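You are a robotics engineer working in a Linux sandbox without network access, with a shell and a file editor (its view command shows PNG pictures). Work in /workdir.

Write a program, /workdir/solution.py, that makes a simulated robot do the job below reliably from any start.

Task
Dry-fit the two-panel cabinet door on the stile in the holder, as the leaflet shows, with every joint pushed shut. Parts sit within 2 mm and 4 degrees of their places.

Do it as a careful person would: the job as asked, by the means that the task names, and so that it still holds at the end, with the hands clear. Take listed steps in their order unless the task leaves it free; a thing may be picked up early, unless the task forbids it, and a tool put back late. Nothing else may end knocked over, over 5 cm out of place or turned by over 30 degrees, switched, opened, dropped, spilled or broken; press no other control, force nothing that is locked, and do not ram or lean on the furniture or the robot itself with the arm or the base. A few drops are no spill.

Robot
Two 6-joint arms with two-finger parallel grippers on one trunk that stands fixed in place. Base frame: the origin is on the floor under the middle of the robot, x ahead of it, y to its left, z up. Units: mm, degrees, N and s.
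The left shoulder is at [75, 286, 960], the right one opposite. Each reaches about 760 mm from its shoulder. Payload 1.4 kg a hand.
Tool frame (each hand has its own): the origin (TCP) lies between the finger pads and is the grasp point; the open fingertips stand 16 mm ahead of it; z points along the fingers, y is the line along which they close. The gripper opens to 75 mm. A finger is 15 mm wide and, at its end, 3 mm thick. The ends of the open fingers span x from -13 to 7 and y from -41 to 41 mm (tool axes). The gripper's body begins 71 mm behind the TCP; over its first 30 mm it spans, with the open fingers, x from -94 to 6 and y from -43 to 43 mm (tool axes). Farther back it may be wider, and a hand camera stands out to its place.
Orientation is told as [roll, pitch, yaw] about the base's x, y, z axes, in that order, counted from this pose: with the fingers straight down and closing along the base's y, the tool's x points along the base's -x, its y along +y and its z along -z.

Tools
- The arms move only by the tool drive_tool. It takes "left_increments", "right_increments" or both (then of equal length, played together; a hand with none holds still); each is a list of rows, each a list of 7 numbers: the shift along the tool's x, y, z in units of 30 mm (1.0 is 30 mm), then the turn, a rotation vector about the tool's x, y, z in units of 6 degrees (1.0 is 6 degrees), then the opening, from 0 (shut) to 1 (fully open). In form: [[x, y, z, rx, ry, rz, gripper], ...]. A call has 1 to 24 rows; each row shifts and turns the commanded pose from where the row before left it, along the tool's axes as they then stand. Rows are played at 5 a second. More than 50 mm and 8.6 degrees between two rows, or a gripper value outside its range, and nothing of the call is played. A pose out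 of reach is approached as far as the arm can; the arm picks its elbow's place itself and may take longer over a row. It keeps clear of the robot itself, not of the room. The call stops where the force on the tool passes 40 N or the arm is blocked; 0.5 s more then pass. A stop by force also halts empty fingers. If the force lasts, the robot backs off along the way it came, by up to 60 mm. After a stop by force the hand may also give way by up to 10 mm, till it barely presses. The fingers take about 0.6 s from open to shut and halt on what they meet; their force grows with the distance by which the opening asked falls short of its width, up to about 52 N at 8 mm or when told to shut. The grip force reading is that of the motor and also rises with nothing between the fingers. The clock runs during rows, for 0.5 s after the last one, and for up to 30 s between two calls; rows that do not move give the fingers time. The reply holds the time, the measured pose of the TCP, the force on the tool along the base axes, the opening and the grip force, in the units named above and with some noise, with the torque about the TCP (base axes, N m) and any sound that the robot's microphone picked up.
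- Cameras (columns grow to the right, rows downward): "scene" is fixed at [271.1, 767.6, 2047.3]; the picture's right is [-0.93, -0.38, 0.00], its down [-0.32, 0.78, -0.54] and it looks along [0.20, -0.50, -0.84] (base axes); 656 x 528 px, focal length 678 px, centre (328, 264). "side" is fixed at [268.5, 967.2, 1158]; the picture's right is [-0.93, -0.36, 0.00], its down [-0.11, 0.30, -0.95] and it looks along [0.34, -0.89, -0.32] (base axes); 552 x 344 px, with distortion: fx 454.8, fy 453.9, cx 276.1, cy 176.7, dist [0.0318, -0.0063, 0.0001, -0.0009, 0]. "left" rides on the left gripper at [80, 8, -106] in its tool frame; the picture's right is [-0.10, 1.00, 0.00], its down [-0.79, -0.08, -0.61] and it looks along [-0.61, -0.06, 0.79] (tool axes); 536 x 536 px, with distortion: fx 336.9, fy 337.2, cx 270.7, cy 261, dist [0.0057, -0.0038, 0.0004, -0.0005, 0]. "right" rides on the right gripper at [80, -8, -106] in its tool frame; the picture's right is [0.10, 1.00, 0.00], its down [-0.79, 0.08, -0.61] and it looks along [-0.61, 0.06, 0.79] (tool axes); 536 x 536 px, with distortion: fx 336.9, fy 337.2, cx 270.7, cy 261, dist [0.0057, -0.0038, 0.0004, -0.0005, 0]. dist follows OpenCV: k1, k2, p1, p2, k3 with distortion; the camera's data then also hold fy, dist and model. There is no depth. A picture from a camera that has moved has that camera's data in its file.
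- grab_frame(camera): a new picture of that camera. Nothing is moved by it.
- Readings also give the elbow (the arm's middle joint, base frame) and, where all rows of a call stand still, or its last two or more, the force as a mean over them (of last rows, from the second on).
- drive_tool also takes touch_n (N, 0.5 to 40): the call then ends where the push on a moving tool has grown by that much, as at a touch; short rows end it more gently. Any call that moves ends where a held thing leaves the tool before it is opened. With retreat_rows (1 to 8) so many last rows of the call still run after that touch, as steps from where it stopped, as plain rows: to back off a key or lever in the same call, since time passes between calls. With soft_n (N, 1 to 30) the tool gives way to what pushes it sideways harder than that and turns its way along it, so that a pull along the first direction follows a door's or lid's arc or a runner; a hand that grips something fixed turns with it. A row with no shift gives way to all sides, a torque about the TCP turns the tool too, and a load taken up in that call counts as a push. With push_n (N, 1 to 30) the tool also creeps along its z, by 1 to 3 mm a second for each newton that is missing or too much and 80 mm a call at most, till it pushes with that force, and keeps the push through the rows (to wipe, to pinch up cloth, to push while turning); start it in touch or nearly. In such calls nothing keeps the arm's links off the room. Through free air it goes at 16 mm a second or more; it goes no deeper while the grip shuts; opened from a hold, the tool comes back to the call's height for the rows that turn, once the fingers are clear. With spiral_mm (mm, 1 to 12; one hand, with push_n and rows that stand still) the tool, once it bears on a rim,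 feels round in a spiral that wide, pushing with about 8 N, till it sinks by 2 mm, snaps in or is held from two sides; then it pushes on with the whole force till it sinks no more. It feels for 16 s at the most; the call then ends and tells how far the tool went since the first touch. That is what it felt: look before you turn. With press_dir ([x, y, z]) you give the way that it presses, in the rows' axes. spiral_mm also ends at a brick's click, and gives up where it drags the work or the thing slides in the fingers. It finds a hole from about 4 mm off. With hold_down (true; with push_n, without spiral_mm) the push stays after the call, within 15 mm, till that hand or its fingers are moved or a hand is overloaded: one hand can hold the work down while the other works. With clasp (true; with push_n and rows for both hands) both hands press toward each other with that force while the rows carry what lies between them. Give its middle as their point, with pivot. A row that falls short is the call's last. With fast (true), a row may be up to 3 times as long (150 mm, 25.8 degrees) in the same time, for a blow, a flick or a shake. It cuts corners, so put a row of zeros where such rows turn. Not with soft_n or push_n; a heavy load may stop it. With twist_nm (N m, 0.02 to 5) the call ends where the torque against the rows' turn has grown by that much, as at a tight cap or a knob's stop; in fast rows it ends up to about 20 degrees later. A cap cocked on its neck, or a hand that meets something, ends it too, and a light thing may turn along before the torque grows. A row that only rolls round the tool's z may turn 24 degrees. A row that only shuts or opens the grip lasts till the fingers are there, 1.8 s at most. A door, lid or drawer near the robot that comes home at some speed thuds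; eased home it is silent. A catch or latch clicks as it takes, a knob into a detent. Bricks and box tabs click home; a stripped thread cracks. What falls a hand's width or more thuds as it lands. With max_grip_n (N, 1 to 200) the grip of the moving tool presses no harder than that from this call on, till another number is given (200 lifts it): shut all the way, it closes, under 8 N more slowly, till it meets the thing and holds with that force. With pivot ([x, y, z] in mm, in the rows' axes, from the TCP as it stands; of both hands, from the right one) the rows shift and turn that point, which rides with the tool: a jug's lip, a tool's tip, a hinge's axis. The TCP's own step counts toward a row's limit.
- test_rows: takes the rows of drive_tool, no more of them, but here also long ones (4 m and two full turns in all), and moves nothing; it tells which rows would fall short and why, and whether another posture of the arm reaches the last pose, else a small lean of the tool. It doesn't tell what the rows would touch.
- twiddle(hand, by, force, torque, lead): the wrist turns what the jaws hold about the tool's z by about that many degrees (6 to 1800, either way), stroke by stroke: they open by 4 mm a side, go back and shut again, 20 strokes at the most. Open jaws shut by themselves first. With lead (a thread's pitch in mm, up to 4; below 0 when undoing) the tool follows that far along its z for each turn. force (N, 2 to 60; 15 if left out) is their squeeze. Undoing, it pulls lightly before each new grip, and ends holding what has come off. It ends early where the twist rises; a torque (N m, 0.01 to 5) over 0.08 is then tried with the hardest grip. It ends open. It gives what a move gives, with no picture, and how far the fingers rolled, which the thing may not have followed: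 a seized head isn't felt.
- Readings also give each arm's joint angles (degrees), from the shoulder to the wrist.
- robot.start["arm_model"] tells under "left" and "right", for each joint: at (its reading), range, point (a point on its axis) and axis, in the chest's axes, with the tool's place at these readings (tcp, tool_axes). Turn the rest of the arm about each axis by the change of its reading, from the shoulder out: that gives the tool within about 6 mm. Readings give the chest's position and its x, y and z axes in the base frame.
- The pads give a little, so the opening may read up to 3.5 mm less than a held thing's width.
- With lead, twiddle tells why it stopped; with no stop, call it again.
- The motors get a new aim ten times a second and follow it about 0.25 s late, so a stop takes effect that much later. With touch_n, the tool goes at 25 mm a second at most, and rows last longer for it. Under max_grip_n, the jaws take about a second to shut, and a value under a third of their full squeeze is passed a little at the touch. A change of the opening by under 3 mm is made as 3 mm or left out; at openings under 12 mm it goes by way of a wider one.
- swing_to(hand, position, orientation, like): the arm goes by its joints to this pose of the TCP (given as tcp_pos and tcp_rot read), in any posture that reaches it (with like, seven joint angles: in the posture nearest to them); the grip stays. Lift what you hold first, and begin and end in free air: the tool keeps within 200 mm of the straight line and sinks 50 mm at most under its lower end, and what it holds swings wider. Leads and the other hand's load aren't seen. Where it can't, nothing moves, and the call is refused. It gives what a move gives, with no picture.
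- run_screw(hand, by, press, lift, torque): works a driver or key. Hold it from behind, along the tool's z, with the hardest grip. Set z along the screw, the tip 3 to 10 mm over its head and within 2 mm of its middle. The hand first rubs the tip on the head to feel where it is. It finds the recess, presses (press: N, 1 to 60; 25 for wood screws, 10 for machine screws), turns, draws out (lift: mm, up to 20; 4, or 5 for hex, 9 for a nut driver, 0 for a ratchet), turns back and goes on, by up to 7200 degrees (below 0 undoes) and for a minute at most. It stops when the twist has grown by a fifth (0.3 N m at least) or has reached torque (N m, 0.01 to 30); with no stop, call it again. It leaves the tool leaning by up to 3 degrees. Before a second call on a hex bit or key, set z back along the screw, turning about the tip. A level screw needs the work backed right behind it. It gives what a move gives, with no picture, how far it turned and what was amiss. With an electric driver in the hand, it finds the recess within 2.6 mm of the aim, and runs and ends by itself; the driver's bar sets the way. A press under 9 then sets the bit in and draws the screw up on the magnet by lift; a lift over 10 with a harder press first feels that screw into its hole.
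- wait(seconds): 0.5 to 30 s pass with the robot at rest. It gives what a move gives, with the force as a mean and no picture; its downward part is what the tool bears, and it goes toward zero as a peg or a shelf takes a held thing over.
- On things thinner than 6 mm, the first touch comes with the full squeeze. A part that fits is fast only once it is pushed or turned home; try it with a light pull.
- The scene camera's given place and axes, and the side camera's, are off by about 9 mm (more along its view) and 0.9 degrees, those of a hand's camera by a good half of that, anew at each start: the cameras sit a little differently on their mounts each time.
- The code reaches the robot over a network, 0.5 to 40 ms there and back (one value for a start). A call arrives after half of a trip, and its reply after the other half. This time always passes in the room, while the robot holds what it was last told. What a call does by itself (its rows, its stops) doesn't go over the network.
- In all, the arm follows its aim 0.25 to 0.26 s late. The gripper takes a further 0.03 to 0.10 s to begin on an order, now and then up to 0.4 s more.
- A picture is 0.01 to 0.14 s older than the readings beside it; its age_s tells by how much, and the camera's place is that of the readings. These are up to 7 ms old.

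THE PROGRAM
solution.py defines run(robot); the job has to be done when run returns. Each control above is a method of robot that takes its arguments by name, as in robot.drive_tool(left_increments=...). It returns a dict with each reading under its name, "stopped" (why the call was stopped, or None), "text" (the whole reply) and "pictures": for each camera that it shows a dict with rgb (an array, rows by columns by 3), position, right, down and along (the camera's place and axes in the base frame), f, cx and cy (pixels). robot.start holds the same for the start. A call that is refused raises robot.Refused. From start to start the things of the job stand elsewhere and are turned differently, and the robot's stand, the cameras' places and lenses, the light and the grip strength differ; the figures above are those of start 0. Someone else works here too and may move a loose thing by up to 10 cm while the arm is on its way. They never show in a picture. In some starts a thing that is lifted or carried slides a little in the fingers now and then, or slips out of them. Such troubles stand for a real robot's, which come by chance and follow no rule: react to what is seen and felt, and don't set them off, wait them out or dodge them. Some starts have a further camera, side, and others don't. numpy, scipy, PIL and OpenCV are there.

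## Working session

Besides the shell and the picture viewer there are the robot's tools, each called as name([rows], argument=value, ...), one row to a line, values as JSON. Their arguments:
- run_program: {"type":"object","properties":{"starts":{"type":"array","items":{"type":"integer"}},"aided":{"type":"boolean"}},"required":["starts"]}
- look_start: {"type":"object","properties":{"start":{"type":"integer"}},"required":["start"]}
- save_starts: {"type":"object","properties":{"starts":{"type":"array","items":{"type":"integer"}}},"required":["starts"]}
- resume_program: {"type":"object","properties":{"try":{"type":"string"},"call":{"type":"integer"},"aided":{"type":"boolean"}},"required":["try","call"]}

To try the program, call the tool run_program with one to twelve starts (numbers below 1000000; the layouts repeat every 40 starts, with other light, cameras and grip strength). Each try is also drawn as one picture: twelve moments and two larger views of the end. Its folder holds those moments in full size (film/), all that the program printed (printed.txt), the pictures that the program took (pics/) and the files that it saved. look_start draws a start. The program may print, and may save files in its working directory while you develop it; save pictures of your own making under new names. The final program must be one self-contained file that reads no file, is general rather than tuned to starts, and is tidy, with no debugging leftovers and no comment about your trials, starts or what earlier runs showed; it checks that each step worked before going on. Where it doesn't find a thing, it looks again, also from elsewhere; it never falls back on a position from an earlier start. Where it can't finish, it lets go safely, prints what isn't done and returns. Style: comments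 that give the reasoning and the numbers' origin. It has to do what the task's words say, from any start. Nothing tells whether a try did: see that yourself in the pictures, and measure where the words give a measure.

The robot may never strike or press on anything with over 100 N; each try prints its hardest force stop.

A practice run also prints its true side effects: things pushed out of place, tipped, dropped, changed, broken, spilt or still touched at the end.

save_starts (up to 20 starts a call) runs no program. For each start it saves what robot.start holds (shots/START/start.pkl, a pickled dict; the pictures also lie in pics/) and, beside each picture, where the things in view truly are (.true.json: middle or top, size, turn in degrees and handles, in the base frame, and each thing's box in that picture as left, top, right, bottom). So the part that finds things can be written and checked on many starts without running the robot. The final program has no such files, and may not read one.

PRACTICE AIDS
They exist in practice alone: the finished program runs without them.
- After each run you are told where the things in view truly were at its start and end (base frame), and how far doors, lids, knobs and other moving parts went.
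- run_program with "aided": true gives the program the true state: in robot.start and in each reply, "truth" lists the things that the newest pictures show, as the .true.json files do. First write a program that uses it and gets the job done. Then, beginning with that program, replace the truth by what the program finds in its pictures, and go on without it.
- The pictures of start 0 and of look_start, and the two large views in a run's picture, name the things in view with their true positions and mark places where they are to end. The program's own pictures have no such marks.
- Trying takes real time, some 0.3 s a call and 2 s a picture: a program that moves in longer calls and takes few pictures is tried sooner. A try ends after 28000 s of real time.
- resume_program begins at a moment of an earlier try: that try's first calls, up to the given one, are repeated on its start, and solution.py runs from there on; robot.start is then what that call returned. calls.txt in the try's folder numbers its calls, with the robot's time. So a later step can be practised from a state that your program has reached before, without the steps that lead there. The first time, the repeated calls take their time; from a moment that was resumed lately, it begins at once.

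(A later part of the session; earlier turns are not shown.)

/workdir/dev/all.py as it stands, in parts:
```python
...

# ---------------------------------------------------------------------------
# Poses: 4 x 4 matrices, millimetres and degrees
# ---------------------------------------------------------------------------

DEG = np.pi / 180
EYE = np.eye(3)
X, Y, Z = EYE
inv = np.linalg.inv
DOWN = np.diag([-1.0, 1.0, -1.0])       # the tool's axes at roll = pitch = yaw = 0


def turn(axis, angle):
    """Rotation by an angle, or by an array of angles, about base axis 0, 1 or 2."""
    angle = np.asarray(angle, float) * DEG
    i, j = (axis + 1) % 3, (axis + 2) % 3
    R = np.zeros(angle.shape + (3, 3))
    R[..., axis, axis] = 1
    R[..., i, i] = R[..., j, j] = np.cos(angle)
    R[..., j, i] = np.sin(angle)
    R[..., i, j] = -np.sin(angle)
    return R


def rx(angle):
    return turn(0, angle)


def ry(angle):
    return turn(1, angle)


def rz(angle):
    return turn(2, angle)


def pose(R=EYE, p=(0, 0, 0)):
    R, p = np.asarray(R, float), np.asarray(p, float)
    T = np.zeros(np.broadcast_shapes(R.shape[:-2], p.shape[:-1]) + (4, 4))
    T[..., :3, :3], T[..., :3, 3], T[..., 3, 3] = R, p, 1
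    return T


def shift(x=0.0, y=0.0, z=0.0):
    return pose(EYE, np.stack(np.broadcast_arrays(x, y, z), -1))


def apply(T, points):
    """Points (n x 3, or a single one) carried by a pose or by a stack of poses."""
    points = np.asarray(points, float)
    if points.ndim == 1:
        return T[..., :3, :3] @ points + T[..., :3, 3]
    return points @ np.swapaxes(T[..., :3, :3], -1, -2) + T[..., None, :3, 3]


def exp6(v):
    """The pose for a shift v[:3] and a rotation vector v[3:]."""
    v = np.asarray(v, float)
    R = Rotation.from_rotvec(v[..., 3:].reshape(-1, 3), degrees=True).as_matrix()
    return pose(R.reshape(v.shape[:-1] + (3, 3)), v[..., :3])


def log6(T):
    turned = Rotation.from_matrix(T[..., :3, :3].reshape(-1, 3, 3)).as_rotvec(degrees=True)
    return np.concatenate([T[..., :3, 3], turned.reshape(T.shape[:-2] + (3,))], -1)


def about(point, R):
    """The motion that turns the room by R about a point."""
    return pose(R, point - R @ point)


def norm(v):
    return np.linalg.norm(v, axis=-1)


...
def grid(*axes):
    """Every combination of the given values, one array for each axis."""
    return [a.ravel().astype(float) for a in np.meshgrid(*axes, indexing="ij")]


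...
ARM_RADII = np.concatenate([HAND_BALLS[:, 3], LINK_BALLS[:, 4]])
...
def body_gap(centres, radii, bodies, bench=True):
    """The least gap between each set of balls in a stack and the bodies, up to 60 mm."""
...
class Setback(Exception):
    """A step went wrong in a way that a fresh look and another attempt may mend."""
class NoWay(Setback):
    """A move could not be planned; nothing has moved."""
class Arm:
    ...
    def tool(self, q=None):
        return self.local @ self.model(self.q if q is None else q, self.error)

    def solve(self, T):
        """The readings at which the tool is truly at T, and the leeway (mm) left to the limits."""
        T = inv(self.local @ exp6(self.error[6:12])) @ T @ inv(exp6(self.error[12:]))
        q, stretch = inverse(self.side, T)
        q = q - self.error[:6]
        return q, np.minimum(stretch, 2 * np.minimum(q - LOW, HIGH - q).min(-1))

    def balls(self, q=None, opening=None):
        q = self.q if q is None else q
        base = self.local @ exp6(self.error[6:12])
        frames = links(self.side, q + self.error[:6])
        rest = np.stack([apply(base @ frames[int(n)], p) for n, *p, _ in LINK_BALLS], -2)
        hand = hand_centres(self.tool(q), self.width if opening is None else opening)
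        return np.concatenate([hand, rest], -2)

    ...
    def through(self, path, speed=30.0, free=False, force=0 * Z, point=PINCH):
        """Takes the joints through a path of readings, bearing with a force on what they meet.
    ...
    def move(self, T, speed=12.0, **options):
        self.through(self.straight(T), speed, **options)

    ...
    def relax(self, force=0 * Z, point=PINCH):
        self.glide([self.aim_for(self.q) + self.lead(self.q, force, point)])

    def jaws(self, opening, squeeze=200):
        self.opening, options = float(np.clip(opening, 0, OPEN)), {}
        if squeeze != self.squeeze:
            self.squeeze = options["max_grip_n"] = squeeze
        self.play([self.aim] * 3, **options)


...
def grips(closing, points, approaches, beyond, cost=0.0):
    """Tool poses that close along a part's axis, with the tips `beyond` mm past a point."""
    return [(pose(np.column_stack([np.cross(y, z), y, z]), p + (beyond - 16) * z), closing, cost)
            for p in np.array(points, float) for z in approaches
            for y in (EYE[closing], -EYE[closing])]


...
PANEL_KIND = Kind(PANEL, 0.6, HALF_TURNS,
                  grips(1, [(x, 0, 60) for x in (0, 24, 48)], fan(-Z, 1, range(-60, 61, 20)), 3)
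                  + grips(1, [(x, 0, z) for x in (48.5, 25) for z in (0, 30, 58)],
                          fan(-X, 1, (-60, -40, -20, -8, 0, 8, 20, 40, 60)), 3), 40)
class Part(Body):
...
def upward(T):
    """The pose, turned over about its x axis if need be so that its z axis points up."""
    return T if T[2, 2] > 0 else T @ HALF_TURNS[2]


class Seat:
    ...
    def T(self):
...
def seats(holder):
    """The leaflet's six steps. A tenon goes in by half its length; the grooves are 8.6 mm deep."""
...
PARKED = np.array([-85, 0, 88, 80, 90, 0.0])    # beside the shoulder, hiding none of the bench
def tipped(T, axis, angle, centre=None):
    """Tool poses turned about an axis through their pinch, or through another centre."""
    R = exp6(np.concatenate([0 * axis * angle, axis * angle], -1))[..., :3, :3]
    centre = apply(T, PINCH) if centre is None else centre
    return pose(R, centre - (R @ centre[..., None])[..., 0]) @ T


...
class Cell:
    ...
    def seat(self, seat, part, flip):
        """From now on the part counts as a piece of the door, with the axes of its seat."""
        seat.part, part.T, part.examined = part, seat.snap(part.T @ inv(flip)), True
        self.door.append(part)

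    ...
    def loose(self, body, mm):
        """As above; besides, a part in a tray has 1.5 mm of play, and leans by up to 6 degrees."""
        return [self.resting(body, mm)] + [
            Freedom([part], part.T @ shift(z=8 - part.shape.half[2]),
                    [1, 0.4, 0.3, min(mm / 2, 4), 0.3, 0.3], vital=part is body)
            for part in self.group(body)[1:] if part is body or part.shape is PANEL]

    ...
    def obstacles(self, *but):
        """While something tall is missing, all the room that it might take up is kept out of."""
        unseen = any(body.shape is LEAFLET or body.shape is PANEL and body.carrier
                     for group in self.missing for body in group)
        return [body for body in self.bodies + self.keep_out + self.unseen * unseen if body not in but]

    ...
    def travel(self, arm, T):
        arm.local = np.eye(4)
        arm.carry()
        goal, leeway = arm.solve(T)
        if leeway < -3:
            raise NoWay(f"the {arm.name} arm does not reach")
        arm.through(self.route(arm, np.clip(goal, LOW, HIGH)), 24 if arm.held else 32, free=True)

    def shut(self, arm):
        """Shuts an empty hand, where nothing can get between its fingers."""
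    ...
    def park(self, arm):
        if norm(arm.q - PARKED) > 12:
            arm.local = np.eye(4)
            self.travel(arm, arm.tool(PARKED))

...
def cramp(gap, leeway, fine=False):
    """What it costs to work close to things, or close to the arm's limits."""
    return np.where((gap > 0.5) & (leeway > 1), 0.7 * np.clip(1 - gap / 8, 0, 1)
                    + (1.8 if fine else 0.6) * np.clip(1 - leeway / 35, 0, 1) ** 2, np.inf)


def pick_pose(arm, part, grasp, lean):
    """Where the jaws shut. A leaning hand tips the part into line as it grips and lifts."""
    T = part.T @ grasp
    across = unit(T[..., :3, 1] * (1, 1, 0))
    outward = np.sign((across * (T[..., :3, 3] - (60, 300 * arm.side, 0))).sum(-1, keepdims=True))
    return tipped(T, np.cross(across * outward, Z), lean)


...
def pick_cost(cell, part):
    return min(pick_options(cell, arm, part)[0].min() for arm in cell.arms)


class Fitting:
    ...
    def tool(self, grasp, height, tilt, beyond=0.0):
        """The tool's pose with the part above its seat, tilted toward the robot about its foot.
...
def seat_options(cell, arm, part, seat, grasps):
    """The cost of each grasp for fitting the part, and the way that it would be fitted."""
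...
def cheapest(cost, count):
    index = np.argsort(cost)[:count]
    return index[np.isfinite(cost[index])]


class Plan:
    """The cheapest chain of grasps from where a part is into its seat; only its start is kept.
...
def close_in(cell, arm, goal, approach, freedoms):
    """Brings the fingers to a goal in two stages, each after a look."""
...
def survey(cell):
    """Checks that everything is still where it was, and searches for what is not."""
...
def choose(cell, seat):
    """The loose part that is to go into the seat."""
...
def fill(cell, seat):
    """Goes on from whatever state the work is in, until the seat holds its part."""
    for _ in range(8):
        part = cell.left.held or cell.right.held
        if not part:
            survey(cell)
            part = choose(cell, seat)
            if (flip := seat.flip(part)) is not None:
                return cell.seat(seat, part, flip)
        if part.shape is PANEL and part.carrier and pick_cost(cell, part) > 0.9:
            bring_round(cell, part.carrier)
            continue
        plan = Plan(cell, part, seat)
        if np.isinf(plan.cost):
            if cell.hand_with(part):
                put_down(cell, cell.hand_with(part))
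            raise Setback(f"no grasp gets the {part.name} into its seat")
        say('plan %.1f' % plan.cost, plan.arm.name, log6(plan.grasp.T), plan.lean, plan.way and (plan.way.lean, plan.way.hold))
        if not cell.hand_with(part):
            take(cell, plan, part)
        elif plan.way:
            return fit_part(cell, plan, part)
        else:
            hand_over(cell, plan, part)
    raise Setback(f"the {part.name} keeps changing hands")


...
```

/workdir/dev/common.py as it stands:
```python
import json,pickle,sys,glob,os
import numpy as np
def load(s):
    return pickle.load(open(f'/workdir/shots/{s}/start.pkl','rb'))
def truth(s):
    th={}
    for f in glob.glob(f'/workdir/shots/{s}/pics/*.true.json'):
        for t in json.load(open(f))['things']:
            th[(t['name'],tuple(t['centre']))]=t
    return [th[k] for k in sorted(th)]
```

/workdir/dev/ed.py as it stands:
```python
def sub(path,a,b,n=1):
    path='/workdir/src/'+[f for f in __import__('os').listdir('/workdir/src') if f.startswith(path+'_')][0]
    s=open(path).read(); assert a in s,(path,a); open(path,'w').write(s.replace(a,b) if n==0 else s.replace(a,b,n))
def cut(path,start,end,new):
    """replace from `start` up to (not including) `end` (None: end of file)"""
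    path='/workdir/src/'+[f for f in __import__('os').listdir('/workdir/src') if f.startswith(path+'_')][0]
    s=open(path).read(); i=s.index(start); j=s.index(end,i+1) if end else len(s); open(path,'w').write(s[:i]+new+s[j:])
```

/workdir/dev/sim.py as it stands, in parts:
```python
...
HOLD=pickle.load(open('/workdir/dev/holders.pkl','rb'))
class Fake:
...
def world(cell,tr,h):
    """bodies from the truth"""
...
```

```bash
cd /workdir/dev; cat > t22.py <<'E'
from sim import *
import core as C
C.say=lambda *a:0
for n in range(40):
    cell=Cell(Fake(n)); h=HOLD[n][1]; h=np.round((h[:2]-[-3,-10])/50)*50+[-3,-10]; W=world(cell,truth(n),h)
    if 'stand' not in W: print(n,'no stand'); continue
    st=W['stand']; ax=st.T[:3,0]*np.sign(st.T[1,0])
    rel=st.T[:2,3]-(60,-300)
    print(n,h.astype(int),'stand',st.T[:2,3].round().astype(int),'rel holder',(st.T[:2,3]-h).round().astype(int),'yaw of long axis from +y %3.0f'%(np.degrees(np.arctan2(-ax[0],ax[1]))),'range %d bearing %d'%(norm(rel),np.degrees(np.arctan2(rel[1],rel[0]))), 'block',(W['block'].T[:2,3]-h).round().astype(int) if 'block' in W else None, [ (p.T[:2,3]-h).round().astype(int).tolist() for p in W['stile']])
E
python3 t22.py
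```

```text
0 [647 -60] stand [ 788 -310] rel holder [ 141 -250] yaw of long axis from +y   4 range 728 bearing 0 block [-175 -338] [[-210, -19], [19, -14]]
1 [597 -10] stand [ 615 -354] rel holder [  18 -344] yaw of long axis from +y   0 range 557 bearing -5 block [-146 -260] [[-188, 4], [98, -27]]
2 [ 547 -110] stand [ 678 -324] rel holder [ 131 -214] yaw of long axis from +y -21 range 618 bearing -2 block [-123 -277] [[-174, 8], [70, -24]]
3 [497 -60] stand [ 614 -393] rel holder [ 118 -333] yaw of long axis from +y -37 range 562 bearing -9 block [-127 -358] [[-163, -47], [72, 63]]
4 [547  90] stand [ 606 -242] rel holder [  59 -332] yaw of long axis from +y  -6 range 549 bearing 6 block [-120 -343] [[-182, 21], [31, -37]]
5 [597 -60] stand [ 674 -358] rel holder [  76 -298] yaw of long axis from +y  11 range 616 bearing -5 block [-150 -336] [[-164, -33], [-10, 25]]
6 [647  90] stand [ 689 -270] rel holder [  42 -360] yaw of long axis from +y   0 range 629 bearing 2 block [-163 -341] [[-207, -32], [72, 74]]
7 [597  40] stand [ 702 -232] rel holder [ 105 -272] yaw of long axis from +y -39 range 645 bearing 6 block [-103 -335] [[-213, -36], [42, 10]]
8 [547 -60] stand [ 567 -378] rel holder [  20 -318] yaw of long axis from +y  -4 range 513 bearing -8 block [-168 -279] [[-162, 23], [-7, -13]]
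9 [547  40] stand [ 624 -308] rel holder [  78 -348] yaw of long axis from +y -32 range 564 bearing 0 block [-115 -306] [[-176, 1], [91, 56]]
10 [597  90] stand [ 703 -216] rel holder [ 106 -306] yaw of long axis from +y   2 range 648 bearing 7 block [-145 -305] [[-254, 44], [-135, 24]]
11 [597  90] stand [ 674 -267] rel holder [  76 -357] yaw of long axis from +y -33 range 614 bearing 3 block [-143 -348] [[-186, -13], [59, -75]]
12 [547 -10] stand [ 602 -372] rel holder [  55 -362] yaw of long axis from +y -36 range 546 bearing -7 block [-125 -325] [[-200, -32], [49, -13]]
13 [547  90] stand [ 590 -258] rel holder [  44 -348] yaw of long axis from +y   9 range 532 bearing 4 block [-121 -308] [[-166, 9], [82, -64]]
14 [647  90] stand [ 652 -220] rel holder [   6 -310] yaw of long axis from +y   8 range 597 bearing 7 block [-152 -324] [[-108, -21], [159, -290]]
15 [597 -60] stand [ 689 -404] rel holder [  92 -344] yaw of long axis from +y -13 range 637 bearing -9 block [ -69 -324] [[-213, -23], [33, -4]]
16 [497 -10] stand [ 612 -360] rel holder [ 115 -350] yaw of long axis from +y -18 range 555 bearing -6 block [-102 -351] [[-151, -37], [67, 51]]
17 [647  90] stand [ 742 -242] rel holder [  96 -332] yaw of long axis from +y   7 range 685 bearing 4 block [-138 -300] [[-148, -7], [0, 0]]
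18 [ 497 -110] stand [ 584 -421] rel holder [  88 -311] yaw of long axis from +y  -8 range 538 bearing -12 block [ -88 -341] [[-163, 23], [87, 15]]
19 [597  40] stand [ 724 -310] rel holder [ 127 -350] yaw of long axis from +y -22 range 664 bearing 0 block [ -89 -356] [[-180, 16], [54, 31]]
20 [547 -60] stand [ 687 -317] rel holder [ 140 -257] yaw of long axis from +y -35 range 627 bearing -1 block [-134 -301] [[-135, -18], [0, 0]]
21 [597  40] stand [ 641 -291] rel holder [  44 -331] yaw of long axis from +y  -2 range 581 bearing 0 block [-101 -318] [[-242, -29], [-156, -45]]
22 [ 497 -110] stand [ 614 -364] rel holder [ 117 -254] yaw of long axis from +y  34 range 557 bearing -6 block [-132 -295] [[-173, 19], [6, 26]]
23 [ 497 -110] stand [ 656 -388] rel holder [ 158 -278] yaw of long axis from +y  17 range 601 bearing -8 block [-107 -233] [[-97, 45], [143, 17]]
24 [597  40] stand [ 607 -249] rel holder [  10 -289] yaw of long axis from +y  -2 range 549 bearing 5 block [-138 -343] [[-187, -14], [42, 30]]
25 [597  40] stand [ 671 -299] rel holder [  74 -339] yaw of long axis from +y  27 range 611 bearing 0 block [ -95 -323] [[-178, -3], [80, 136]]
26 [ 547 -110] stand [ 634 -404] rel holder [  88 -294] yaw of long axis from +y  28 range 583 bearing -10 block [-172 -284] [[-175, 3], [71, 54]]
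27 [547  90] stand [ 684 -184] rel holder [ 137 -274] yaw of long axis from +y   1 range 634 bearing 10 block [-109 -318] [[-165, -31], [82, 178]]
28 [547 -60] stand [ 653 -413] rel holder [ 106 -353] yaw of long axis from +y -35 range 603 bearing -10 block [-156 -345] [[-104, 3], [120, -60]]
29 [547 -60] stand [ 611 -378] rel holder [  64 -318] yaw of long axis from +y  -2 range 556 bearing -8 block [-130 -356] [[-155, -28], [64, 97]]
30 [ 547 -110] stand [ 694 -390] rel holder [ 146 -280] yaw of long axis from +y  -5 range 639 bearing -8 block [ -67 -283] [[-163, 20], [92, -48]]
31 [547 -60] stand [ 680 -342] rel holder [ 132 -282] yaw of long axis from +y  33 range 620 bearing -3 block [-142 -296] [[-116, 17], [88, 26]]
32 [ 597 -110] stand [ 648 -436] rel holder [  50 -326] yaw of long axis from +y   9 range 602 bearing -12 block [-157 -318] [[-170, -43], [-94, -35]]
33 [547 -60] stand [ 594 -426] rel holder [  47 -366] yaw of long axis from +y -13 range 548 bearing -13 block [-124 -295] [[-169, 4], [82, 23]]
34 [547  40] stand [ 604 -320] rel holder [  58 -360] yaw of long axis from +y  32 range 544 bearing -2 block [-126 -332] [[-109, 6], [84, -26]]
35 [647 -10] stand [ 700 -315] rel holder [  52 -305] yaw of long axis from +y  13 range 639 bearing -1 block [-112 -354] [[-157, -15], [0, 0]]
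36 [ 597 -110] stand [ 724 -308] rel holder [ 127 -198] yaw of long axis from +y  13 range 664 bearing 0 block [-168 -272] [[-109, 6], [0, 0]]
37 [647  90] stand [ 692 -278] rel holder [  44 -368] yaw of long axis from +y  20 range 631 bearing 1 block [-128 -341] [[-185, -44], [-89, -9]]
38 [647  40] stand [ 757 -287] rel holder [ 110 -327] yaw of long axis from +y   2 range 697 bearing 1 block [-137 -288] [[-198, 13], [53, 210]]
39 [547 -10] stand [ 662 -320] rel holder [ 114 -310] yaw of long axis from +y   9 range 601 bearing -1 block [ -88 -300] [[-136, -21], [104, -17]]
```

View /workdir/start0/pics/000_scene.png

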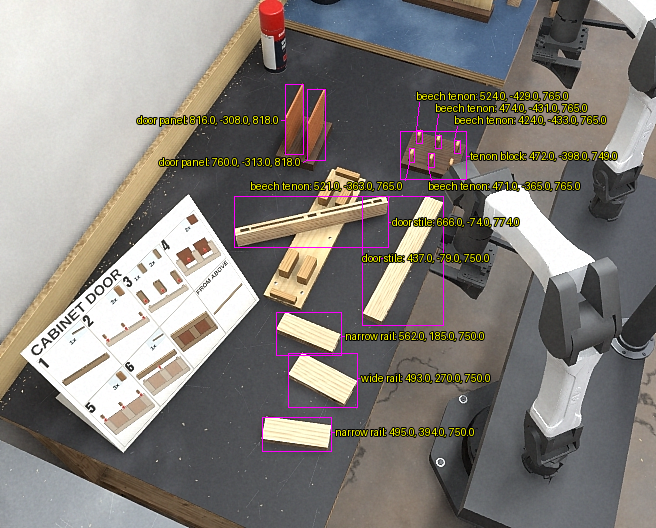

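```bash
cd /workdir/dev; cat > t23.py <<'E'
from sim import *
import core as C
C.say=lambda *a:0
def setup(n):
    cell=Cell(Fake(n)); h=HOLD[n][1]; h=np.round((h[:2]-[-3,-10])/50)*50+[-3,-10]; W=world(cell,truth(n),h)
    for a in cell.arms: a.q=PARKED
    cell.seats=seats(cell.holder)
    cell.bodies=[b for b in cell.bodies if b not in W['rail'] and b is not max(W['stile'],key=lambda p:p.T[0,3])]
    for s in cell.seats[:7]:
        p=Part('x',s.kind,s.T); cell.bodies.append(p); cell.seat(s,p,np.eye(4))
    return cell,W,h
if __name__=='__main__':
  for n in range(40):
    cell,W,h=setup(n); st=W['stand']; ps=sorted(W['panel'],key=lambda p:p.T[0,3]); out=[]
    G=PANEL_KIND.grasps
    for k,p in enumerate(ps):
        things=cell.obstacles(*ps,st)
        # least misalignment
        res=[]
        for arm in cell.arms:
            for d in sorted(range(-70,71,5),key=abs):
                T=tipped(p.T@G.T,Z,d)
                q,lee=arm.solve(np.array([T,T@shift(z=-42)])); lee=lee.min(0); i=np.flatnonzero(lee>8)
                if len(i):
                    gap=body_gap(arm.balls(q[:,i],40),ARM_RADII,things+[st]+ps[k+1:]).min(0)
                    if (gap>3).any(): res.append((abs(d),d,arm.name[0])); break
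        # least fault of an aligned lift-out
        r,a,th=grid((0,20,30,40,50,60),range(120,241,30),range(-60,61,5)); f=np.maximum(r/50,np.abs(th)/30)
        best=[]
        for arm in cell.arms:
          for j in np.argsort(f):
            M=shift(r[j]*np.cos(a[j]*DEG),r[j]*np.sin(a[j]*DEG))@about(st.T[:3,3],rz(th[j]))
            T=M@p.T@G.T
            q,lee=arm.solve(np.array([T,shift(z=40)@T])); lee=lee.min(0); i=np.flatnonzero(lee>8)
            if len(i):
                gap=body_gap(arm.balls(q[:,i],6),ARM_RADII,things).min(0)
                if (gap>3).any(): best.append((f[j],int(r[j]),int(th[j]),arm.name[0])); break
        out.append('delta %s fault %s'%(min(res)[1:] if res else None,'%.2f %s %s %s'%min(best) if best else None))
    print(n,h[0].astype(int),' | '.join(out),flush=True)
E
time python3 t23.py
```

```text
0 647 delta (-55, 'r') fault 1.17 40 -35 r | delta None fault 1.33 60 -40 r
1 597 delta (10, 'r') fault 0.33 0 10 r | delta (20, 'r') fault 0.67 30 20 r
2 547 delta (-10, 'r') fault 0.17 0 -5 r | delta (-15, 'r') fault 0.50 20 -15 r
3 497 delta (0, 'r') fault 0.00 0 0 r | delta (0, 'r') fault 0.00 0 0 r
4 547 delta (-5, 'r') fault 0.00 0 0 r | delta (-15, 'r') fault 0.40 20 -10 r
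5 597 delta (20, 'r') fault 0.40 20 10 r | delta (35, 'r') fault 0.80 40 20 r
6 647 delta (-25, 'r') fault 0.67 30 -20 r | delta (-30, 'r') fault 0.83 40 -25 r
7 597 delta (0, 'r') fault 0.00 0 0 r | delta (0, 'r') fault 0.00 0 0 r
8 547 delta (5, 'r') fault 0.00 0 0 r | delta (-20, 'r') fault 0.40 20 10 r
9 547 delta (0, 'r') fault 0.00 0 0 r | delta (0, 'r') fault 0.00 0 0 r
10 597 delta (-25, 'r') fault 0.67 30 -20 r | delta (-30, 'r') fault 0.83 20 -25 r
11 597 delta (0, 'r') fault 0.00 0 0 r | delta (0, 'r') fault 0.00 0 0 r
12 547 delta (0, 'r') fault 0.00 0 0 r | delta (0, 'r') fault 0.00 0 0 r
13 547 delta (10, 'r') fault 0.17 0 5 r | delta (15, 'r') fault 0.50 20 15 r
14 647 delta (15, 'l') fault 0.33 0 10 l | delta (-35, 'r') fault 0.67 30 20 l
15 597 delta (-25, 'r') fault 0.67 30 -20 r | delta (-35, 'r') fault 0.83 20 -25 r
16 497 delta (-5, 'r') fault 0.17 0 -5 r | delta (-15, 'r') fault 0.40 20 -10 r
17 647 delta (-40, 'r') fault 0.83 20 25 r | delta (-55, 'r') fault 1.17 40 -35 r
18 497 delta (10, 'r') fault 0.17 0 5 r | delta (20, 'r') fault 0.50 20 15 r
19 597 delta (-10, 'r') fault 0.33 0 -10 r | delta (-20, 'r') fault 0.40 20 -10 r
20 547 delta (0, 'r') fault 0.00 0 0 r | delta (-5, 'r') fault 0.00 0 0 r
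21 597 delta (-15, 'r') fault 0.50 20 -15 r | delta (-30, 'r') fault 0.67 30 -20 r
22 497 delta (0, 'r') fault 0.00 0 0 r | delta (0, 'r') fault 0.00 0 0 r
23 497 delta (0, 'r') fault 0.00 0 0 r | delta (10, 'r') fault 0.33 0 10 r
24 597 delta (-10, 'r') fault 0.17 0 -5 r | delta (-20, 'r') fault 0.50 20 -15 r
25 597 delta (0, 'r') fault 0.00 0 0 r | delta (20, 'r') fault 0.40 20 10 r
26 547 delta (5, 'r') fault 0.00 0 0 r | delta (0, 'r') fault 0.00 0 0 r
27 547 delta (-20, 'r') fault 0.50 20 -15 r | delta (-25, 'r') fault 0.67 30 -20 r
28 547 delta (0, 'r') fault 0.00 0 0 r | delta (-10, 'r') fault 0.33 0 -10 r
29 547 delta (15, 'r') fault 0.33 0 10 r | delta (-30, 'r') fault 0.67 30 20 r
30 547 delta (30, 'r') fault 0.67 30 20 r | delta (35, 'r') fault 0.83 40 25 r
31 547 delta (-5, 'r') fault 0.00 0 0 r | delta (0, 'r') fault 0.00 0 0 r
32 597 delta (5, 'r') fault 0.17 0 5 r | delta (25, 'r') fault 0.60 30 15 r
33 547 delta (-15, 'r') fault 0.40 20 10 r | delta (-25, 'r') fault 0.67 30 -20 r
34 547 delta (0, 'l') fault 0.00 0 0 l | delta (0, 'r') fault 0.00 0 0 r
35 647 delta (20, 'r') fault 0.40 20 10 r | delta (40, 'r') fault 0.67 30 20 r
36 597 delta (40, 'r') fault 0.83 40 25 r | delta (45, 'r') fault 0.83 40 25 r
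37 647 delta (10, 'r') fault 0.33 0 10 r | delta (20, 'r') fault 0.50 20 15 r
38 647 delta (-40, 'r') fault 1.00 20 -30 r | delta (-55, 'r') fault 1.17 40 -35 r
39 547 delta (15, 'r') fault 0.40 20 10 r | delta (25, 'r') fault 0.60 30 15 r
real	0m34.571s
user	0m34.364s
sys	0m0.198s
```

```bash
cd /workdir; cp -r src /tmp/src_029b; cat > /tmp/e1.py <<'E'
from ed import *
cut('i','''# ---------------------------------------------------------------------------
# Sliding the stand round''',None,'''# ---------------------------------------------------------------------------
# Sliding the stand round where no hand gets in line with its panels, and back again
# ---------------------------------------------------------------------------

GRIP_RADIUS = 75.0      # of the stand's friction on the bench: 50 if spread evenly, 90 at the corners
SHORT = 22.0            # the fingers start this far from what they are to push
IN_PLACE = 0.85         # of the 50 mm and 30 degrees that the stand may end out of place
# Grips on a panel's upright edges, deep enough to hold when they come at a slant.
HANDLES = np.array([flip @ T for flip in HALF_TURNS[:2] for T, _, _ in
                    grips(1, [(42, 0, z) for z in (0, 30, 58)], fan(-X, 1, (-6, -20, -35)), 3)])


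def displacement(home, T):
    way = log6(inv(home) @ T)
    return np.maximum(norm(way[..., :2]) / 50, np.abs((way[..., 5] + 90) % 180 - 90) / 30)


def stand_room(places, others):
    rim = np.column_stack(grid(np.linspace(-65, 65, 6), np.linspace(-40, 40, 4), [0]))
    return body_gap(apply(places, rim), np.full(len(rim), 12), others, bench=False)


def slide_to(cell, stand, T):
    """Notes that the stand has slid to about T; it has to be looked at again."""
    level = pose(rz(np.arctan2(T[1, 0], T[0, 0]) / DEG), (*T[:2, 3], stand.T[2, 3]))
    motion, stand.examined = level @ inv(stand.T), False
    for body in cell.group(stand):
        body.T = motion @ body.T


def plan_drag(cell, stand, home):
    """An arm, a panel and a handle on it, the slant at which that is reached, and the stand's new place."""
    group = cell.group(stand)
    others, slants = cell.obstacles(*group), np.arange(-60, 61, 7.5)
    x, y, angle = grid((10, -12, -25, -38, -60, -85), (-20, 0, 20), [*range(-63, -20, 8), *range(-16, 17, 8),
                                                                     *range(23, 64, 8)])
    places = shift(x, y) @ home @ pose(rz(angle))
    places = places[stand_room(places, others) > 10]
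    handles = np.array([inv(stand.T) @ upward(panel.T) @ HANDLES for panel in group[1:]])
    held = {arm: strain(arm, places[None, :, None, None] @ handles, 26, others) for arm in cell.arms}
    # A place is good if all panels are then easy to take, and the stand need not be pushed back.
    out = displacement(home, places)
    worth = np.minimum(*held.values()).min(2).sum(1) + 0.2 * out + 0.2 * (out > IN_PLACE - 0.05)
    options = []
    for arm in cell.arms:
        first = tipped(stand.T @ handles, Z, slants[:, None, None, None])
        costs = (strain(arm, np.array([first, first @ shift(z=-42)]), 48, cell.obstacles())
                 + (slants[:, None, None] / 90) ** 2 + HANDLES[:, 2, 3] / 600)      # high up, it tips
        for s, p, h in np.argwhere(np.isfinite(costs)):
            way = log6(inv(first[s, p, h]) @ places @ handles[p, h])
            total = costs[s, p, h] + worth + held[arm][:, p, h] / 2 + norm(way * (1, 1, 1, 2, 2, 2)) / 800
            options += [(total[n], arm, p, h, slants[s], first[s, p, h], way[n]) for n in cheapest(total, 6)]
    for cost, arm, p, h, slant, first, way in sorted(options, key=lambda option: option[0])[:300]:
        path = first @ exp6(np.linspace(0, way, 5))
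        swept = np.vstack([tipped(stand.T @ handles[p, h], Z, np.linspace(0, slant, 4)[:, None]), path])
        room = stand_room(swept @ inv(handles[p, h]), others)
        if room.min() >= min(room[0], 6) and np.isfinite(strain(arm, path[:, None], 6, others)):
            say('drag %.2f' % cost, arm.name, p, log6(HANDLES[h]), slant, log6(inv(home) @ path[-1] @ inv(handles[p, h])))
            return arm, group[1 + p], HANDLES[h], slant, path[-1] @ inv(handles[p, h])
    raise NoWay("the stand cannot be slid round")


def bring_round(cell, stand):
    """Pinches a panel's edge at a slant, which turns the stand into line, and drags it by that."""
    arm, panel, handle, slant, place = plan_drag(cell, stand, cell.displaced.setdefault(stand, stand.T))

    def goal():
        return tipped(upward(panel.T) @ handle, Z, slant)

    cell.park(arm.other)
    arm.jaws(48)
    cell.travel(arm, goal() @ shift(z=-42))
    stand.examined = False
    close_in(cell, arm, goal, 42, lambda mm: cell.loose(panel, mm))
    grip = inv(stand.T) @ upward(panel.T) @ handle
    for opening in (30, 22, 14, 0):
        arm.jaws(opening)
        say('pinch', arm.width, arm.force)
    if abs(arm.width - 5) > 3:
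        raise Setback("the jaws did not close on the panel")
    try:
        arm.move(place @ grip, speed=6)
        arm.relax()
    finally:
        slide_to(cell, stand, arm.tool() @ inv(grip))
    say('dragged', log6(inv(place) @ stand.T), arm.force)
    arm.jaws(26)
    arm.move(arm.tool() @ shift(z=-42))


class Stroke:
    """A push with the shut fingertips along `way` at a spot on the stand's side, in the stand's frame.

    The stand turns about a fixed pivot, and the hand turns with it.
    """

    TIPS = np.array([0, 0, 14.0])

    def __init__(self, stand, spot, way):
        self.stand, self.way = stand, way
        self.lever = np.cross(spot, way)[2]
        self.pivot = np.cross(Z, way) * GRIP_RADIUS ** 2 / self.lever
        heading, dip, roll = grid(np.arctan2(way[1], way[0]) / DEG + np.arange(-45, 46, 15),
                                  (25, 35, 45, 60, 75), (-90, -45, 0, 45, 90))
        R = rz(heading) @ ry(dip - 90) @ DOWN @ rz(roll)
        self.hands = pose(R, spot - R @ self.TIPS)

    def place(self, length):
        return self.stand.T @ about(self.pivot, rz(length * self.lever / (GRIP_RADIUS ** 2 + self.lever ** 2) / DEG))

    def choose_hand(self, cell, length):
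        """The cost of pushing this far, with the arm and the pose that are best for it."""
        group = cell.group(self.stand)
        others, places = cell.obstacles(*group), np.array([self.place(d) for d in np.linspace(0, length, 4)])
        room = stand_room(places, others)
        start = self.stand.T @ shift(*-SHORT * self.way) @ self.hands
        ready = np.array([start @ shift(z=-40), start])
        pushing = np.array([*(places[1:, None] @ self.hands), places[-1] @ self.hands @ shift(z=-40)])
        costs = [strain(arm, ready, 0, others + group) + strain(arm, pushing, 0, others) for arm in cell.arms]
        arm, hand = np.unravel_index(np.argmin(costs), np.shape(costs))
        return np.min(costs) if room.min() >= min(room[0], 6) else np.inf, cell.arms[arm], self.hands[hand]

    def play(self, cell, arm, hand, length):
        stand, short = self.stand, shift(*-SHORT * self.way) @ hand
        cell.park(arm.other)
        cell.shut(arm)
        cell.travel(arm, stand.T @ short @ shift(z=-40))
        stand.examined = False
        close_in(cell, arm, lambda: stand.T @ short, 40, lambda mm: cell.loose(stand, mm))
        places = np.array([self.place(d) for d in np.linspace(0, length, 6)])
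        # It takes about 1 N to slide the empty stand.
        arm.through(list(arm.solve(places @ hand)[0]), 6, point=self.TIPS, force=places[3, :3, :3] @ self.way)
        slide_to(cell, stand, places[-1])
        say('stroke', length, log6(stand.T), log6(inv(stand.T @ hand) @ arm.tool()))
        arm.move(shift(*-8 * stand.T[:3, :3] @ self.way) @ arm.tool() @ shift(z=-35))


def push_toward(cell, stand, home):
    """Plays the stroke that leaves the stand nearest to its place."""
    strokes = [Stroke(stand, STAND.half * (side * EYE[axis] + end * EYE[1 - axis]) + 4 * Z,
                      rz(slant) @ EYE[axis] * -side) for axis, side, end, slant in
               itertools.product((0, 1), (-1, 1), (-0.75, -0.5, -0.2, 0.2, 0.5, 0.75), (-15, 0, 15))]
    options = [(displacement(home, stroke.place(length)) + length / 300, stroke, length)
               for stroke in strokes for length in (15, 25, 38, 52, 70)]
    best, choice = displacement(home, stand.T), None
    for left, stroke, length in sorted(options, key=lambda option: option[0]):
        if left < best:
            cost, arm, hand = stroke.choose_hand(cell, length)
            if left + cost / 2 < best:
                best, choice = left + cost / 2, (stroke, arm, hand, length)
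    if not choice:
        raise NoWay("no hand reaches where the stand has to be pushed")
    say('poke', '%.2f' % best, choice[1].name, choice[3], choice[0].way, choice[0].pivot, log6(choice[2]))
    choice[0].play(cell, *choice[1:])


def put_back(cell):
    for stand, home in cell.displaced.items():
        for _ in range(5):
            survey(cell)
            if stand not in cell.bodies:
                raise Setback("the stand is not found")
            say('put back', '%.2f' % displacement(home, stand.T), log6(inv(home) @ stand.T))
            if displacement(home, stand.T) < IN_PLACE:
                break
            push_toward(cell, stand, home)
        else:
            raise Setback("the stand does not go back to its place")
''')
sub('h','''def pick_pose(''','''def strain(arm, poses, opening, things):
    """What it costs the arm to take up each of a few poses in turn, for a stack of such choices."""
    q, leeway = arm.solve(poses)
    leeway, gap = leeway.min(0), np.zeros(leeway.shape[1:])
    gap[leeway > 1] = body_gap(arm.balls(q[:, leeway > 1], opening), ARM_RADII, things).min(0)
    return cramp(gap, leeway)


def pick_pose(''')
sub('l','''        if part.shape is PANEL and part.carrier and pick_cost(cell, part) > 0.9:
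            bring_round(cell, part.carrier)
            continue
''','''        if part.shape is PANEL and part.carrier and pick_cost(cell, part) > 0.3 + 0.2 * count:
            with contextlib.suppress(NoWay):
                bring_round(cell, part.carrier)
                continue
''')
sub('l','''    for _ in range(8):
        part = cell.left.held''','''    for count in range(8):
        part = cell.left.held''')
E
PYTHONPATH=dev python3 /tmp/e1.py
cd dev; cat > t24.py <<'E'
from t23 import *
for n in map(int,sys.argv[1:]):
    cell,W,h=setup(n); t0=time.time()
    st=W['stand']; out=[]; home=st.T
    def play(self,cell,arm,hand,length):
        slide_to(cell,st,self.place(length))
        w=log6(inv(home)@st.T); out.append('poke %s%d(%.0f/%.0f)'%(arm.name[0],length,norm(w[:2]),w[5]))
    Stroke.play=play; C.survey=lambda c:0
    try:
        for s in cell.seats[7:9]:
            for count in range(3):
                p=choose(cell,s)
                if pick_cost(cell,p)>.3+.2*count:
                    arm,panel,handle,slant,place=plan_drag(cell,st,cell.displaced.setdefault(st,st.T)); slide_to(cell,st,place); w=log6(inv(home)@st.T)
                    out.append('%s z%.0f p%.0f s%.0f(%.0f/%.0f)'%(arm.name[0],handle[2,3],np.arcsin(-handle[2,2])/DEG,slant,norm(w[:2]),w[5]))
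                else: break
            P=Plan(cell,p,s); e=min((seat_options(cell,a,p,s,p.kind.grasps) for a in cell.arms),key=lambda o:o[0].min()); w=P.way or e[1][e[0].argmin()]
            lee=P.arm.solve(np.array([p.T,shift(z=40)@p.T])@P.grasp.T)[1].min()
            out.append('| p%.1f/%.1f%s lee%.0f[%s,%s]'%(pick_cost(cell,p),P.cost,'' if P.way else 'H',lee,w and w.lean,w and w.hold))
            p.T=s.T; p.carrier=None; cell.seat(s,p,np.eye(4))
        put_back(cell)
    except Setback as e: out.append(str(e))
    print(n,h[0].astype(int),*out,'%.0fs'%(time.time()-t0),flush=True)
E
(python3 t24.py $(seq 0 19) > o1.txt 2>&1 &  python3 t24.py $(seq 20 39) > o2.txt 2>&1; wait); cat o1.txt o2.txt
```

```text
0 647 r z31 p6 s-52(60/-47) | p0.0/4.5H lee11[23,133] | p0.1/3.1 lee21[18,133] poke r70(31/-21) 3s
1 597 r z7 p35 s30(23/23) | p0.0/2.1H lee30[0,50] | p0.0/2.5 lee24[23,133] 12s
2 547 r z7 p35 s-15(12/-16) | p0.0/1.5H lee43[0,50] | p0.0/1.6 lee10[3,100] 14s
3 497 | p0.0/0.9 lee46[3,50] | p0.2/1.1 lee13[0,100] 17s
4 547 r z7 p35 s-15(12/-16) | p0.0/2.1 lee22[10,133] | p0.0/0.9 lee23[3,80] 14s
5 597 r z65 p35 s22(23/31) | p0.0/1.9H lee68[3,50] | p0.0/2.6 lee27[23,133] poke r52(8/11) 12s
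6 647 r z4 p20 s-30(32/-31) | p0.0/4.4 lee16[23,133] | p0.0/3.0 lee31[23,133] poke r70(7/-4) 4s
7 597 | p0.0/0.9 lee36[3,20] | p0.0/2.2 lee33[14,133] 12s
8 547 r z7 p35 s-22(23/-23) | p0.0/1.4H lee40[0,50] | p0.0/1.6 lee27[3,100] 15s
9 547 | p0.0/1.4 lee28[6,80] | p0.0/1.0 lee27[3,80] 14s
10 597 r z4 p20 s-30(38/-31) | p0.0/2.3 lee14[6,20] | p0.0/1.8 lee20[3,20] poke r70(13/-5) 11s
11 597 | p0.0/2.4 lee12[6,20] | p0.0/1.8 lee18[3,20] 10s
12 547 | p0.0/1.4 lee25[3,80] | p0.0/1.7 lee22[6,80] 16s
13 547 r z7 p35 s-30(32/-23) | p0.0/2.2 lee20[10,133] | p0.1/1.3 lee21[3,80] 14s
14 647 r z7 p35 s-38(22/-39) | p0.0/3.7 lee13[23,133] | p0.0/3.0 lee32[23,133] poke r52(31/-20) 3s
15 597 r z4 p20 s-30(10/-39) | p0.0/2.1H lee32[3,50] | p0.0/2.2 lee28[18,133] poke r52(35/-19) 11s
16 497 r z7 p35 s-15(12/-16) | p0.0/0.6 lee20[3,50] | p0.0/0.8 lee23[0,100] 17s
17 647 r z31 p6 s-45(23/-47) | p0.0/3.2 lee34[23,133] | p0.0/3.2 lee23[18,133] poke r70(22/-21) 3s
18 497 r z7 p35 s-30(23/-23) | p0.0/1.2H lee39[0,20] r z7 p35 s-8(23/-31) | p0.0/0.6 lee40[0,80] poke r52(9/-11) 17s
19 597 r z4 p20 s-15(10/-23) | p0.0/0.9 lee36[3,20] | p0.0/2.5 lee13[14,133] 12s
20 547 | p0.0/1.7H lee20[0,50] r z4 p20 s-8(10/-8) | p0.0/1.5 lee25[6,80] 14s
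21 597 the stand cannot be slid round 0s
22 497 | p0.0/1.3H lee51[0,20] r z65 p35 s15(23/8) | p0.0/1.2H lee60[0,20] 16s
23 497 | p0.1/1.4H lee21[0,20] r z4 p20 s15(12/8) | p0.1/0.8 lee14[0,80] 16s
24 597 r z7 p35 s-15(22/-23) | p0.0/2.4 lee23[18,133] | p0.1/2.3 lee24[14,133] 11s
25 597 r z4 p20 s15(22/23) | p0.0/0.9 lee42[3,20] r z65 p35 s0(22/23) | p0.3/2.8 lee10[23,133] 12s
26 547 r z65 p35 s8(23/23) | p0.0/1.4H lee41[0,50] | p0.0/1.8H lee31[3,80] 15s
27 547 r z4 p20 s-30(38/-23) | p0.0/1.2 lee10[3,50] | p0.1/0.8 lee26[3,80] 15s
28 547 | p0.2/1.8H lee16[0,50] r z4 p20 s-15(10/-16) | p0.0/1.5 lee38[6,80] 14s
29 547 r z7 p35 s-38(23/-31) | p0.0/1.4H lee36[0,50] | p0.1/1.6 lee24[3,100] poke r52(11/-11) 15s
30 547 r z4 p20 s-38(32/-39) | p0.0/1.5H lee47[0,50] | p0.0/1.6 lee24[6,80] poke r70(8/-12) 14s
31 547 | p0.1/2.0H lee19[0,50] r z65 p35 s30(12/16) | p0.0/1.9H lee42[0,50] 15s
32 597 r z65 p35 s15(32/23) | p0.0/2.5 lee67[23,133] | p0.0/2.5 lee60[23,133] 9s
33 547 r z7 p35 s-22(32/-23) | p0.0/1.4H lee45[0,50] | p0.0/1.6 lee29[3,100] 14s
34 547 | p0.0/0.8 lee13[3,20] | p0.0/2.1 lee28[14,133] 16s
35 647 r z65 p35 s45(22/39) | p0.0/3.6 lee78[23,133] | p0.1/4.5H lee23[23,133] poke r52(26/19) 4s
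36 597 r z31 p6 s-52(22/-63) | p0.0/2.6 lee21[23,133] | p0.0/2.4 lee23[18,133] poke r70(46/-37) poke r15(56/-34) no hand reaches where the stand has to be pushed 11s
37 647 r z4 p20 s22(10/23) | p0.0/3.4 lee26[23,133] | p0.1/3.0 lee25[23,133] 3s
38 647 r z31 p6 s-45(32/-47) | p0.0/2.7 lee41[23,133] | p0.0/3.4 lee16[23,133] poke r70(13/-21) 4s
39 547 r z4 p20 s-45(10/-47) | p0.0/1.3 lee38[3,80] | p0.0/1.7 lee21[6,80] poke r52(37/-27) poke r15(38/-22) 16s
```

```bash
cd /workdir/dev; cat > /tmp/d.py <<'E'
from t23 import *
cell,W,h=setup(21); st=W['stand']
others=cell.obstacles(*cell.group(st))
for b in others: print(b.name, b.T[:3,3].round(), stand_room(st.T[None],[b]))
print(log6(st.T), log6(W['block'].T))
E
PYTHONPATH=. python3 /tmp/d.py
```

```text
Traceback (most recent call last):
  File "/tmp/d.py", line 1, in <module>
    from t23 import *
  File "/workdir/dev/t23.py", line 1, in <module>
    from sim import *
  File "/workdir/dev/sim.py", line 1, in <module>
    from core import *
  File "/workdir/dev/core.py", line 3, in <module>
    exec(compile(_src,'/workdir/dev/all.py','exec')); open('/workdir/dev/all.py','w').write(_src)
    ~~~~^^^^^^^^^^^^^^^^^^^^^^^^^^^^^^^^^^^^^^^^^^^^
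  File "/workdir/dev/all.py", line 7, in <module>
    import cv2
ModuleNotFoundError: No module named 'cv2'
```

look_start(start=21)

```text
clock: 0.0
left_tcp_pos: [306.0, 130.7, 984.6]
left_tcp_rot: [-0.3, 0.2, -0.2]
left_wrist_force: [0.1, 0.3, 1.3]
left_wrist_torque: [-0.01, 0.01, -0.01]
left_grip_width: 75.0
left_grip_force: 0.1
left_joint angles: [30.1, 14.0, 0.0, 87.8, 78.2, 89.7, 30.0]
left_elbow: [132.9, 258.1, 1216.0]
right_tcp_pos: [256.9, -468.4, 983.1]
right_tcp_rot: [-0.8, 0.1, -0.2]
right_wrist_force: [-0.9, 0.5, 0.0]
right_wrist_torque: [-0.03, -0.04, -0.01]
right_grip_width: 75.0
right_grip_force: 0.0
right_joint angles: [-34.5, 4.4, 0.0, 99.4, 75.8, 90.7, -34.4]
right_elbow: [92.8, -323.1, 1223.0]
chest position: [0.0, 0.2, 960.0]
chest axes: [[1.0, -0.0004, 0.0], [0.0004, 1.0, 0.0], [0.0, 0.0, 1.0]]
pictures: runs/030_start21/pics/000_scene.png, runs/030_start21/pics/000_right.png, runs/030_start21/pics/000_left.png, runs/030_start21/pics/000_side.png
```

```bash
cd /workdir/dev; cp /tmp/d.py d.py; python3 d.py; cat core.py
```

```text
holder [597.  40. 774.] [55.2]
stile [355.  11. 762.] [60.]
tenon [ 446. -246.  765.] [60.]
tenon [ 447. -312.  765.] [60.]
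tenon [ 496. -245.  765.] [60.]
tenon [ 497. -311.  765.] [60.]
tenon [ 546. -244.  765.] [40.3]
tenon [ 547. -310.  765.] [37.3]
block [ 496. -278.  749.] [20.8]
x [597.  40. 774.] [60.]
x [597. 198. 797.] [60.]
x [597.  40. 797.] [60.]
x [ 597. -118.  797.] [60.]
x [597. 198. 862.] [60.]
x [597.  40. 862.] [60.]
x [ 597. -118.  862.] [60.]
zone [  5.   0. 425.] [60.]
[ 641. -291.  753.   -0.   -0.  -92.] [ 496. -278.  749.    0.    0.  -89.]
import glob,sys,pickle,json,time,os
_src=''.join(open(f).read() for f in sorted(glob.glob('/workdir/src/[a-z]_*.py')))
exec(compile(_src,'/workdir/dev/all.py','exec')); open('/workdir/dev/all.py','w').write(_src)
from common import load,truth
np.set_printoptions(precision=1,suppress=True,linewidth=170)
def draw(v,bodies,scene=None,k=1,im=None,col=(0,255,0)):
    if im is None: im=cv2.resize(v.rgb[:,:,::-1],None,fx=k,fy=k,interpolation=cv2.INTER_CUBIC)
    for b in bodies:
        e=Edges(v,b,bodies if scene is None else scene)
        for u in e.uv: cv2.circle(im,(int((u[0]+.5)*k),int((u[1]+.5)*k)),1 if k>1 else 0,col,-1)
    return im
def mosaic(ims,n,path='/workdir/dev/m.png'):
    h=max(i.shape[0] for i in ims); w=max(i.shape[1] for i in ims)
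    ims=[np.pad(i,((0,h-i.shape[0]),(0,w-i.shape[1]),(0,0))) for i in ims]
    while len(ims)%n: ims.append(np.zeros_like(ims[0]))
    cv2.imwrite(path,np.vstack([np.hstack(ims[i:i+n]) for i in range(0,len(ims),n)]))
def truth_bodies(tr):
    B=[]
    for t in tr:
        sh={'door stile':STILE,'narrow rail':NARROW_RAIL,'wide rail':WIDE_RAIL,'door panel':PANEL,'tenon block':BLOCK,'panel stand':STAND,'beech tenon':TENON}.get(t['name'])
        if sh is None: continue
        c=list(t['centre'])
        if sh is STILE and t['tilt']==0: c[2]+=.5
        B.append(Body(t['name'],sh,pose(rz(t['yaw'])@rx(90 if t['tilt']==90 else 0),c)))
    return B
```

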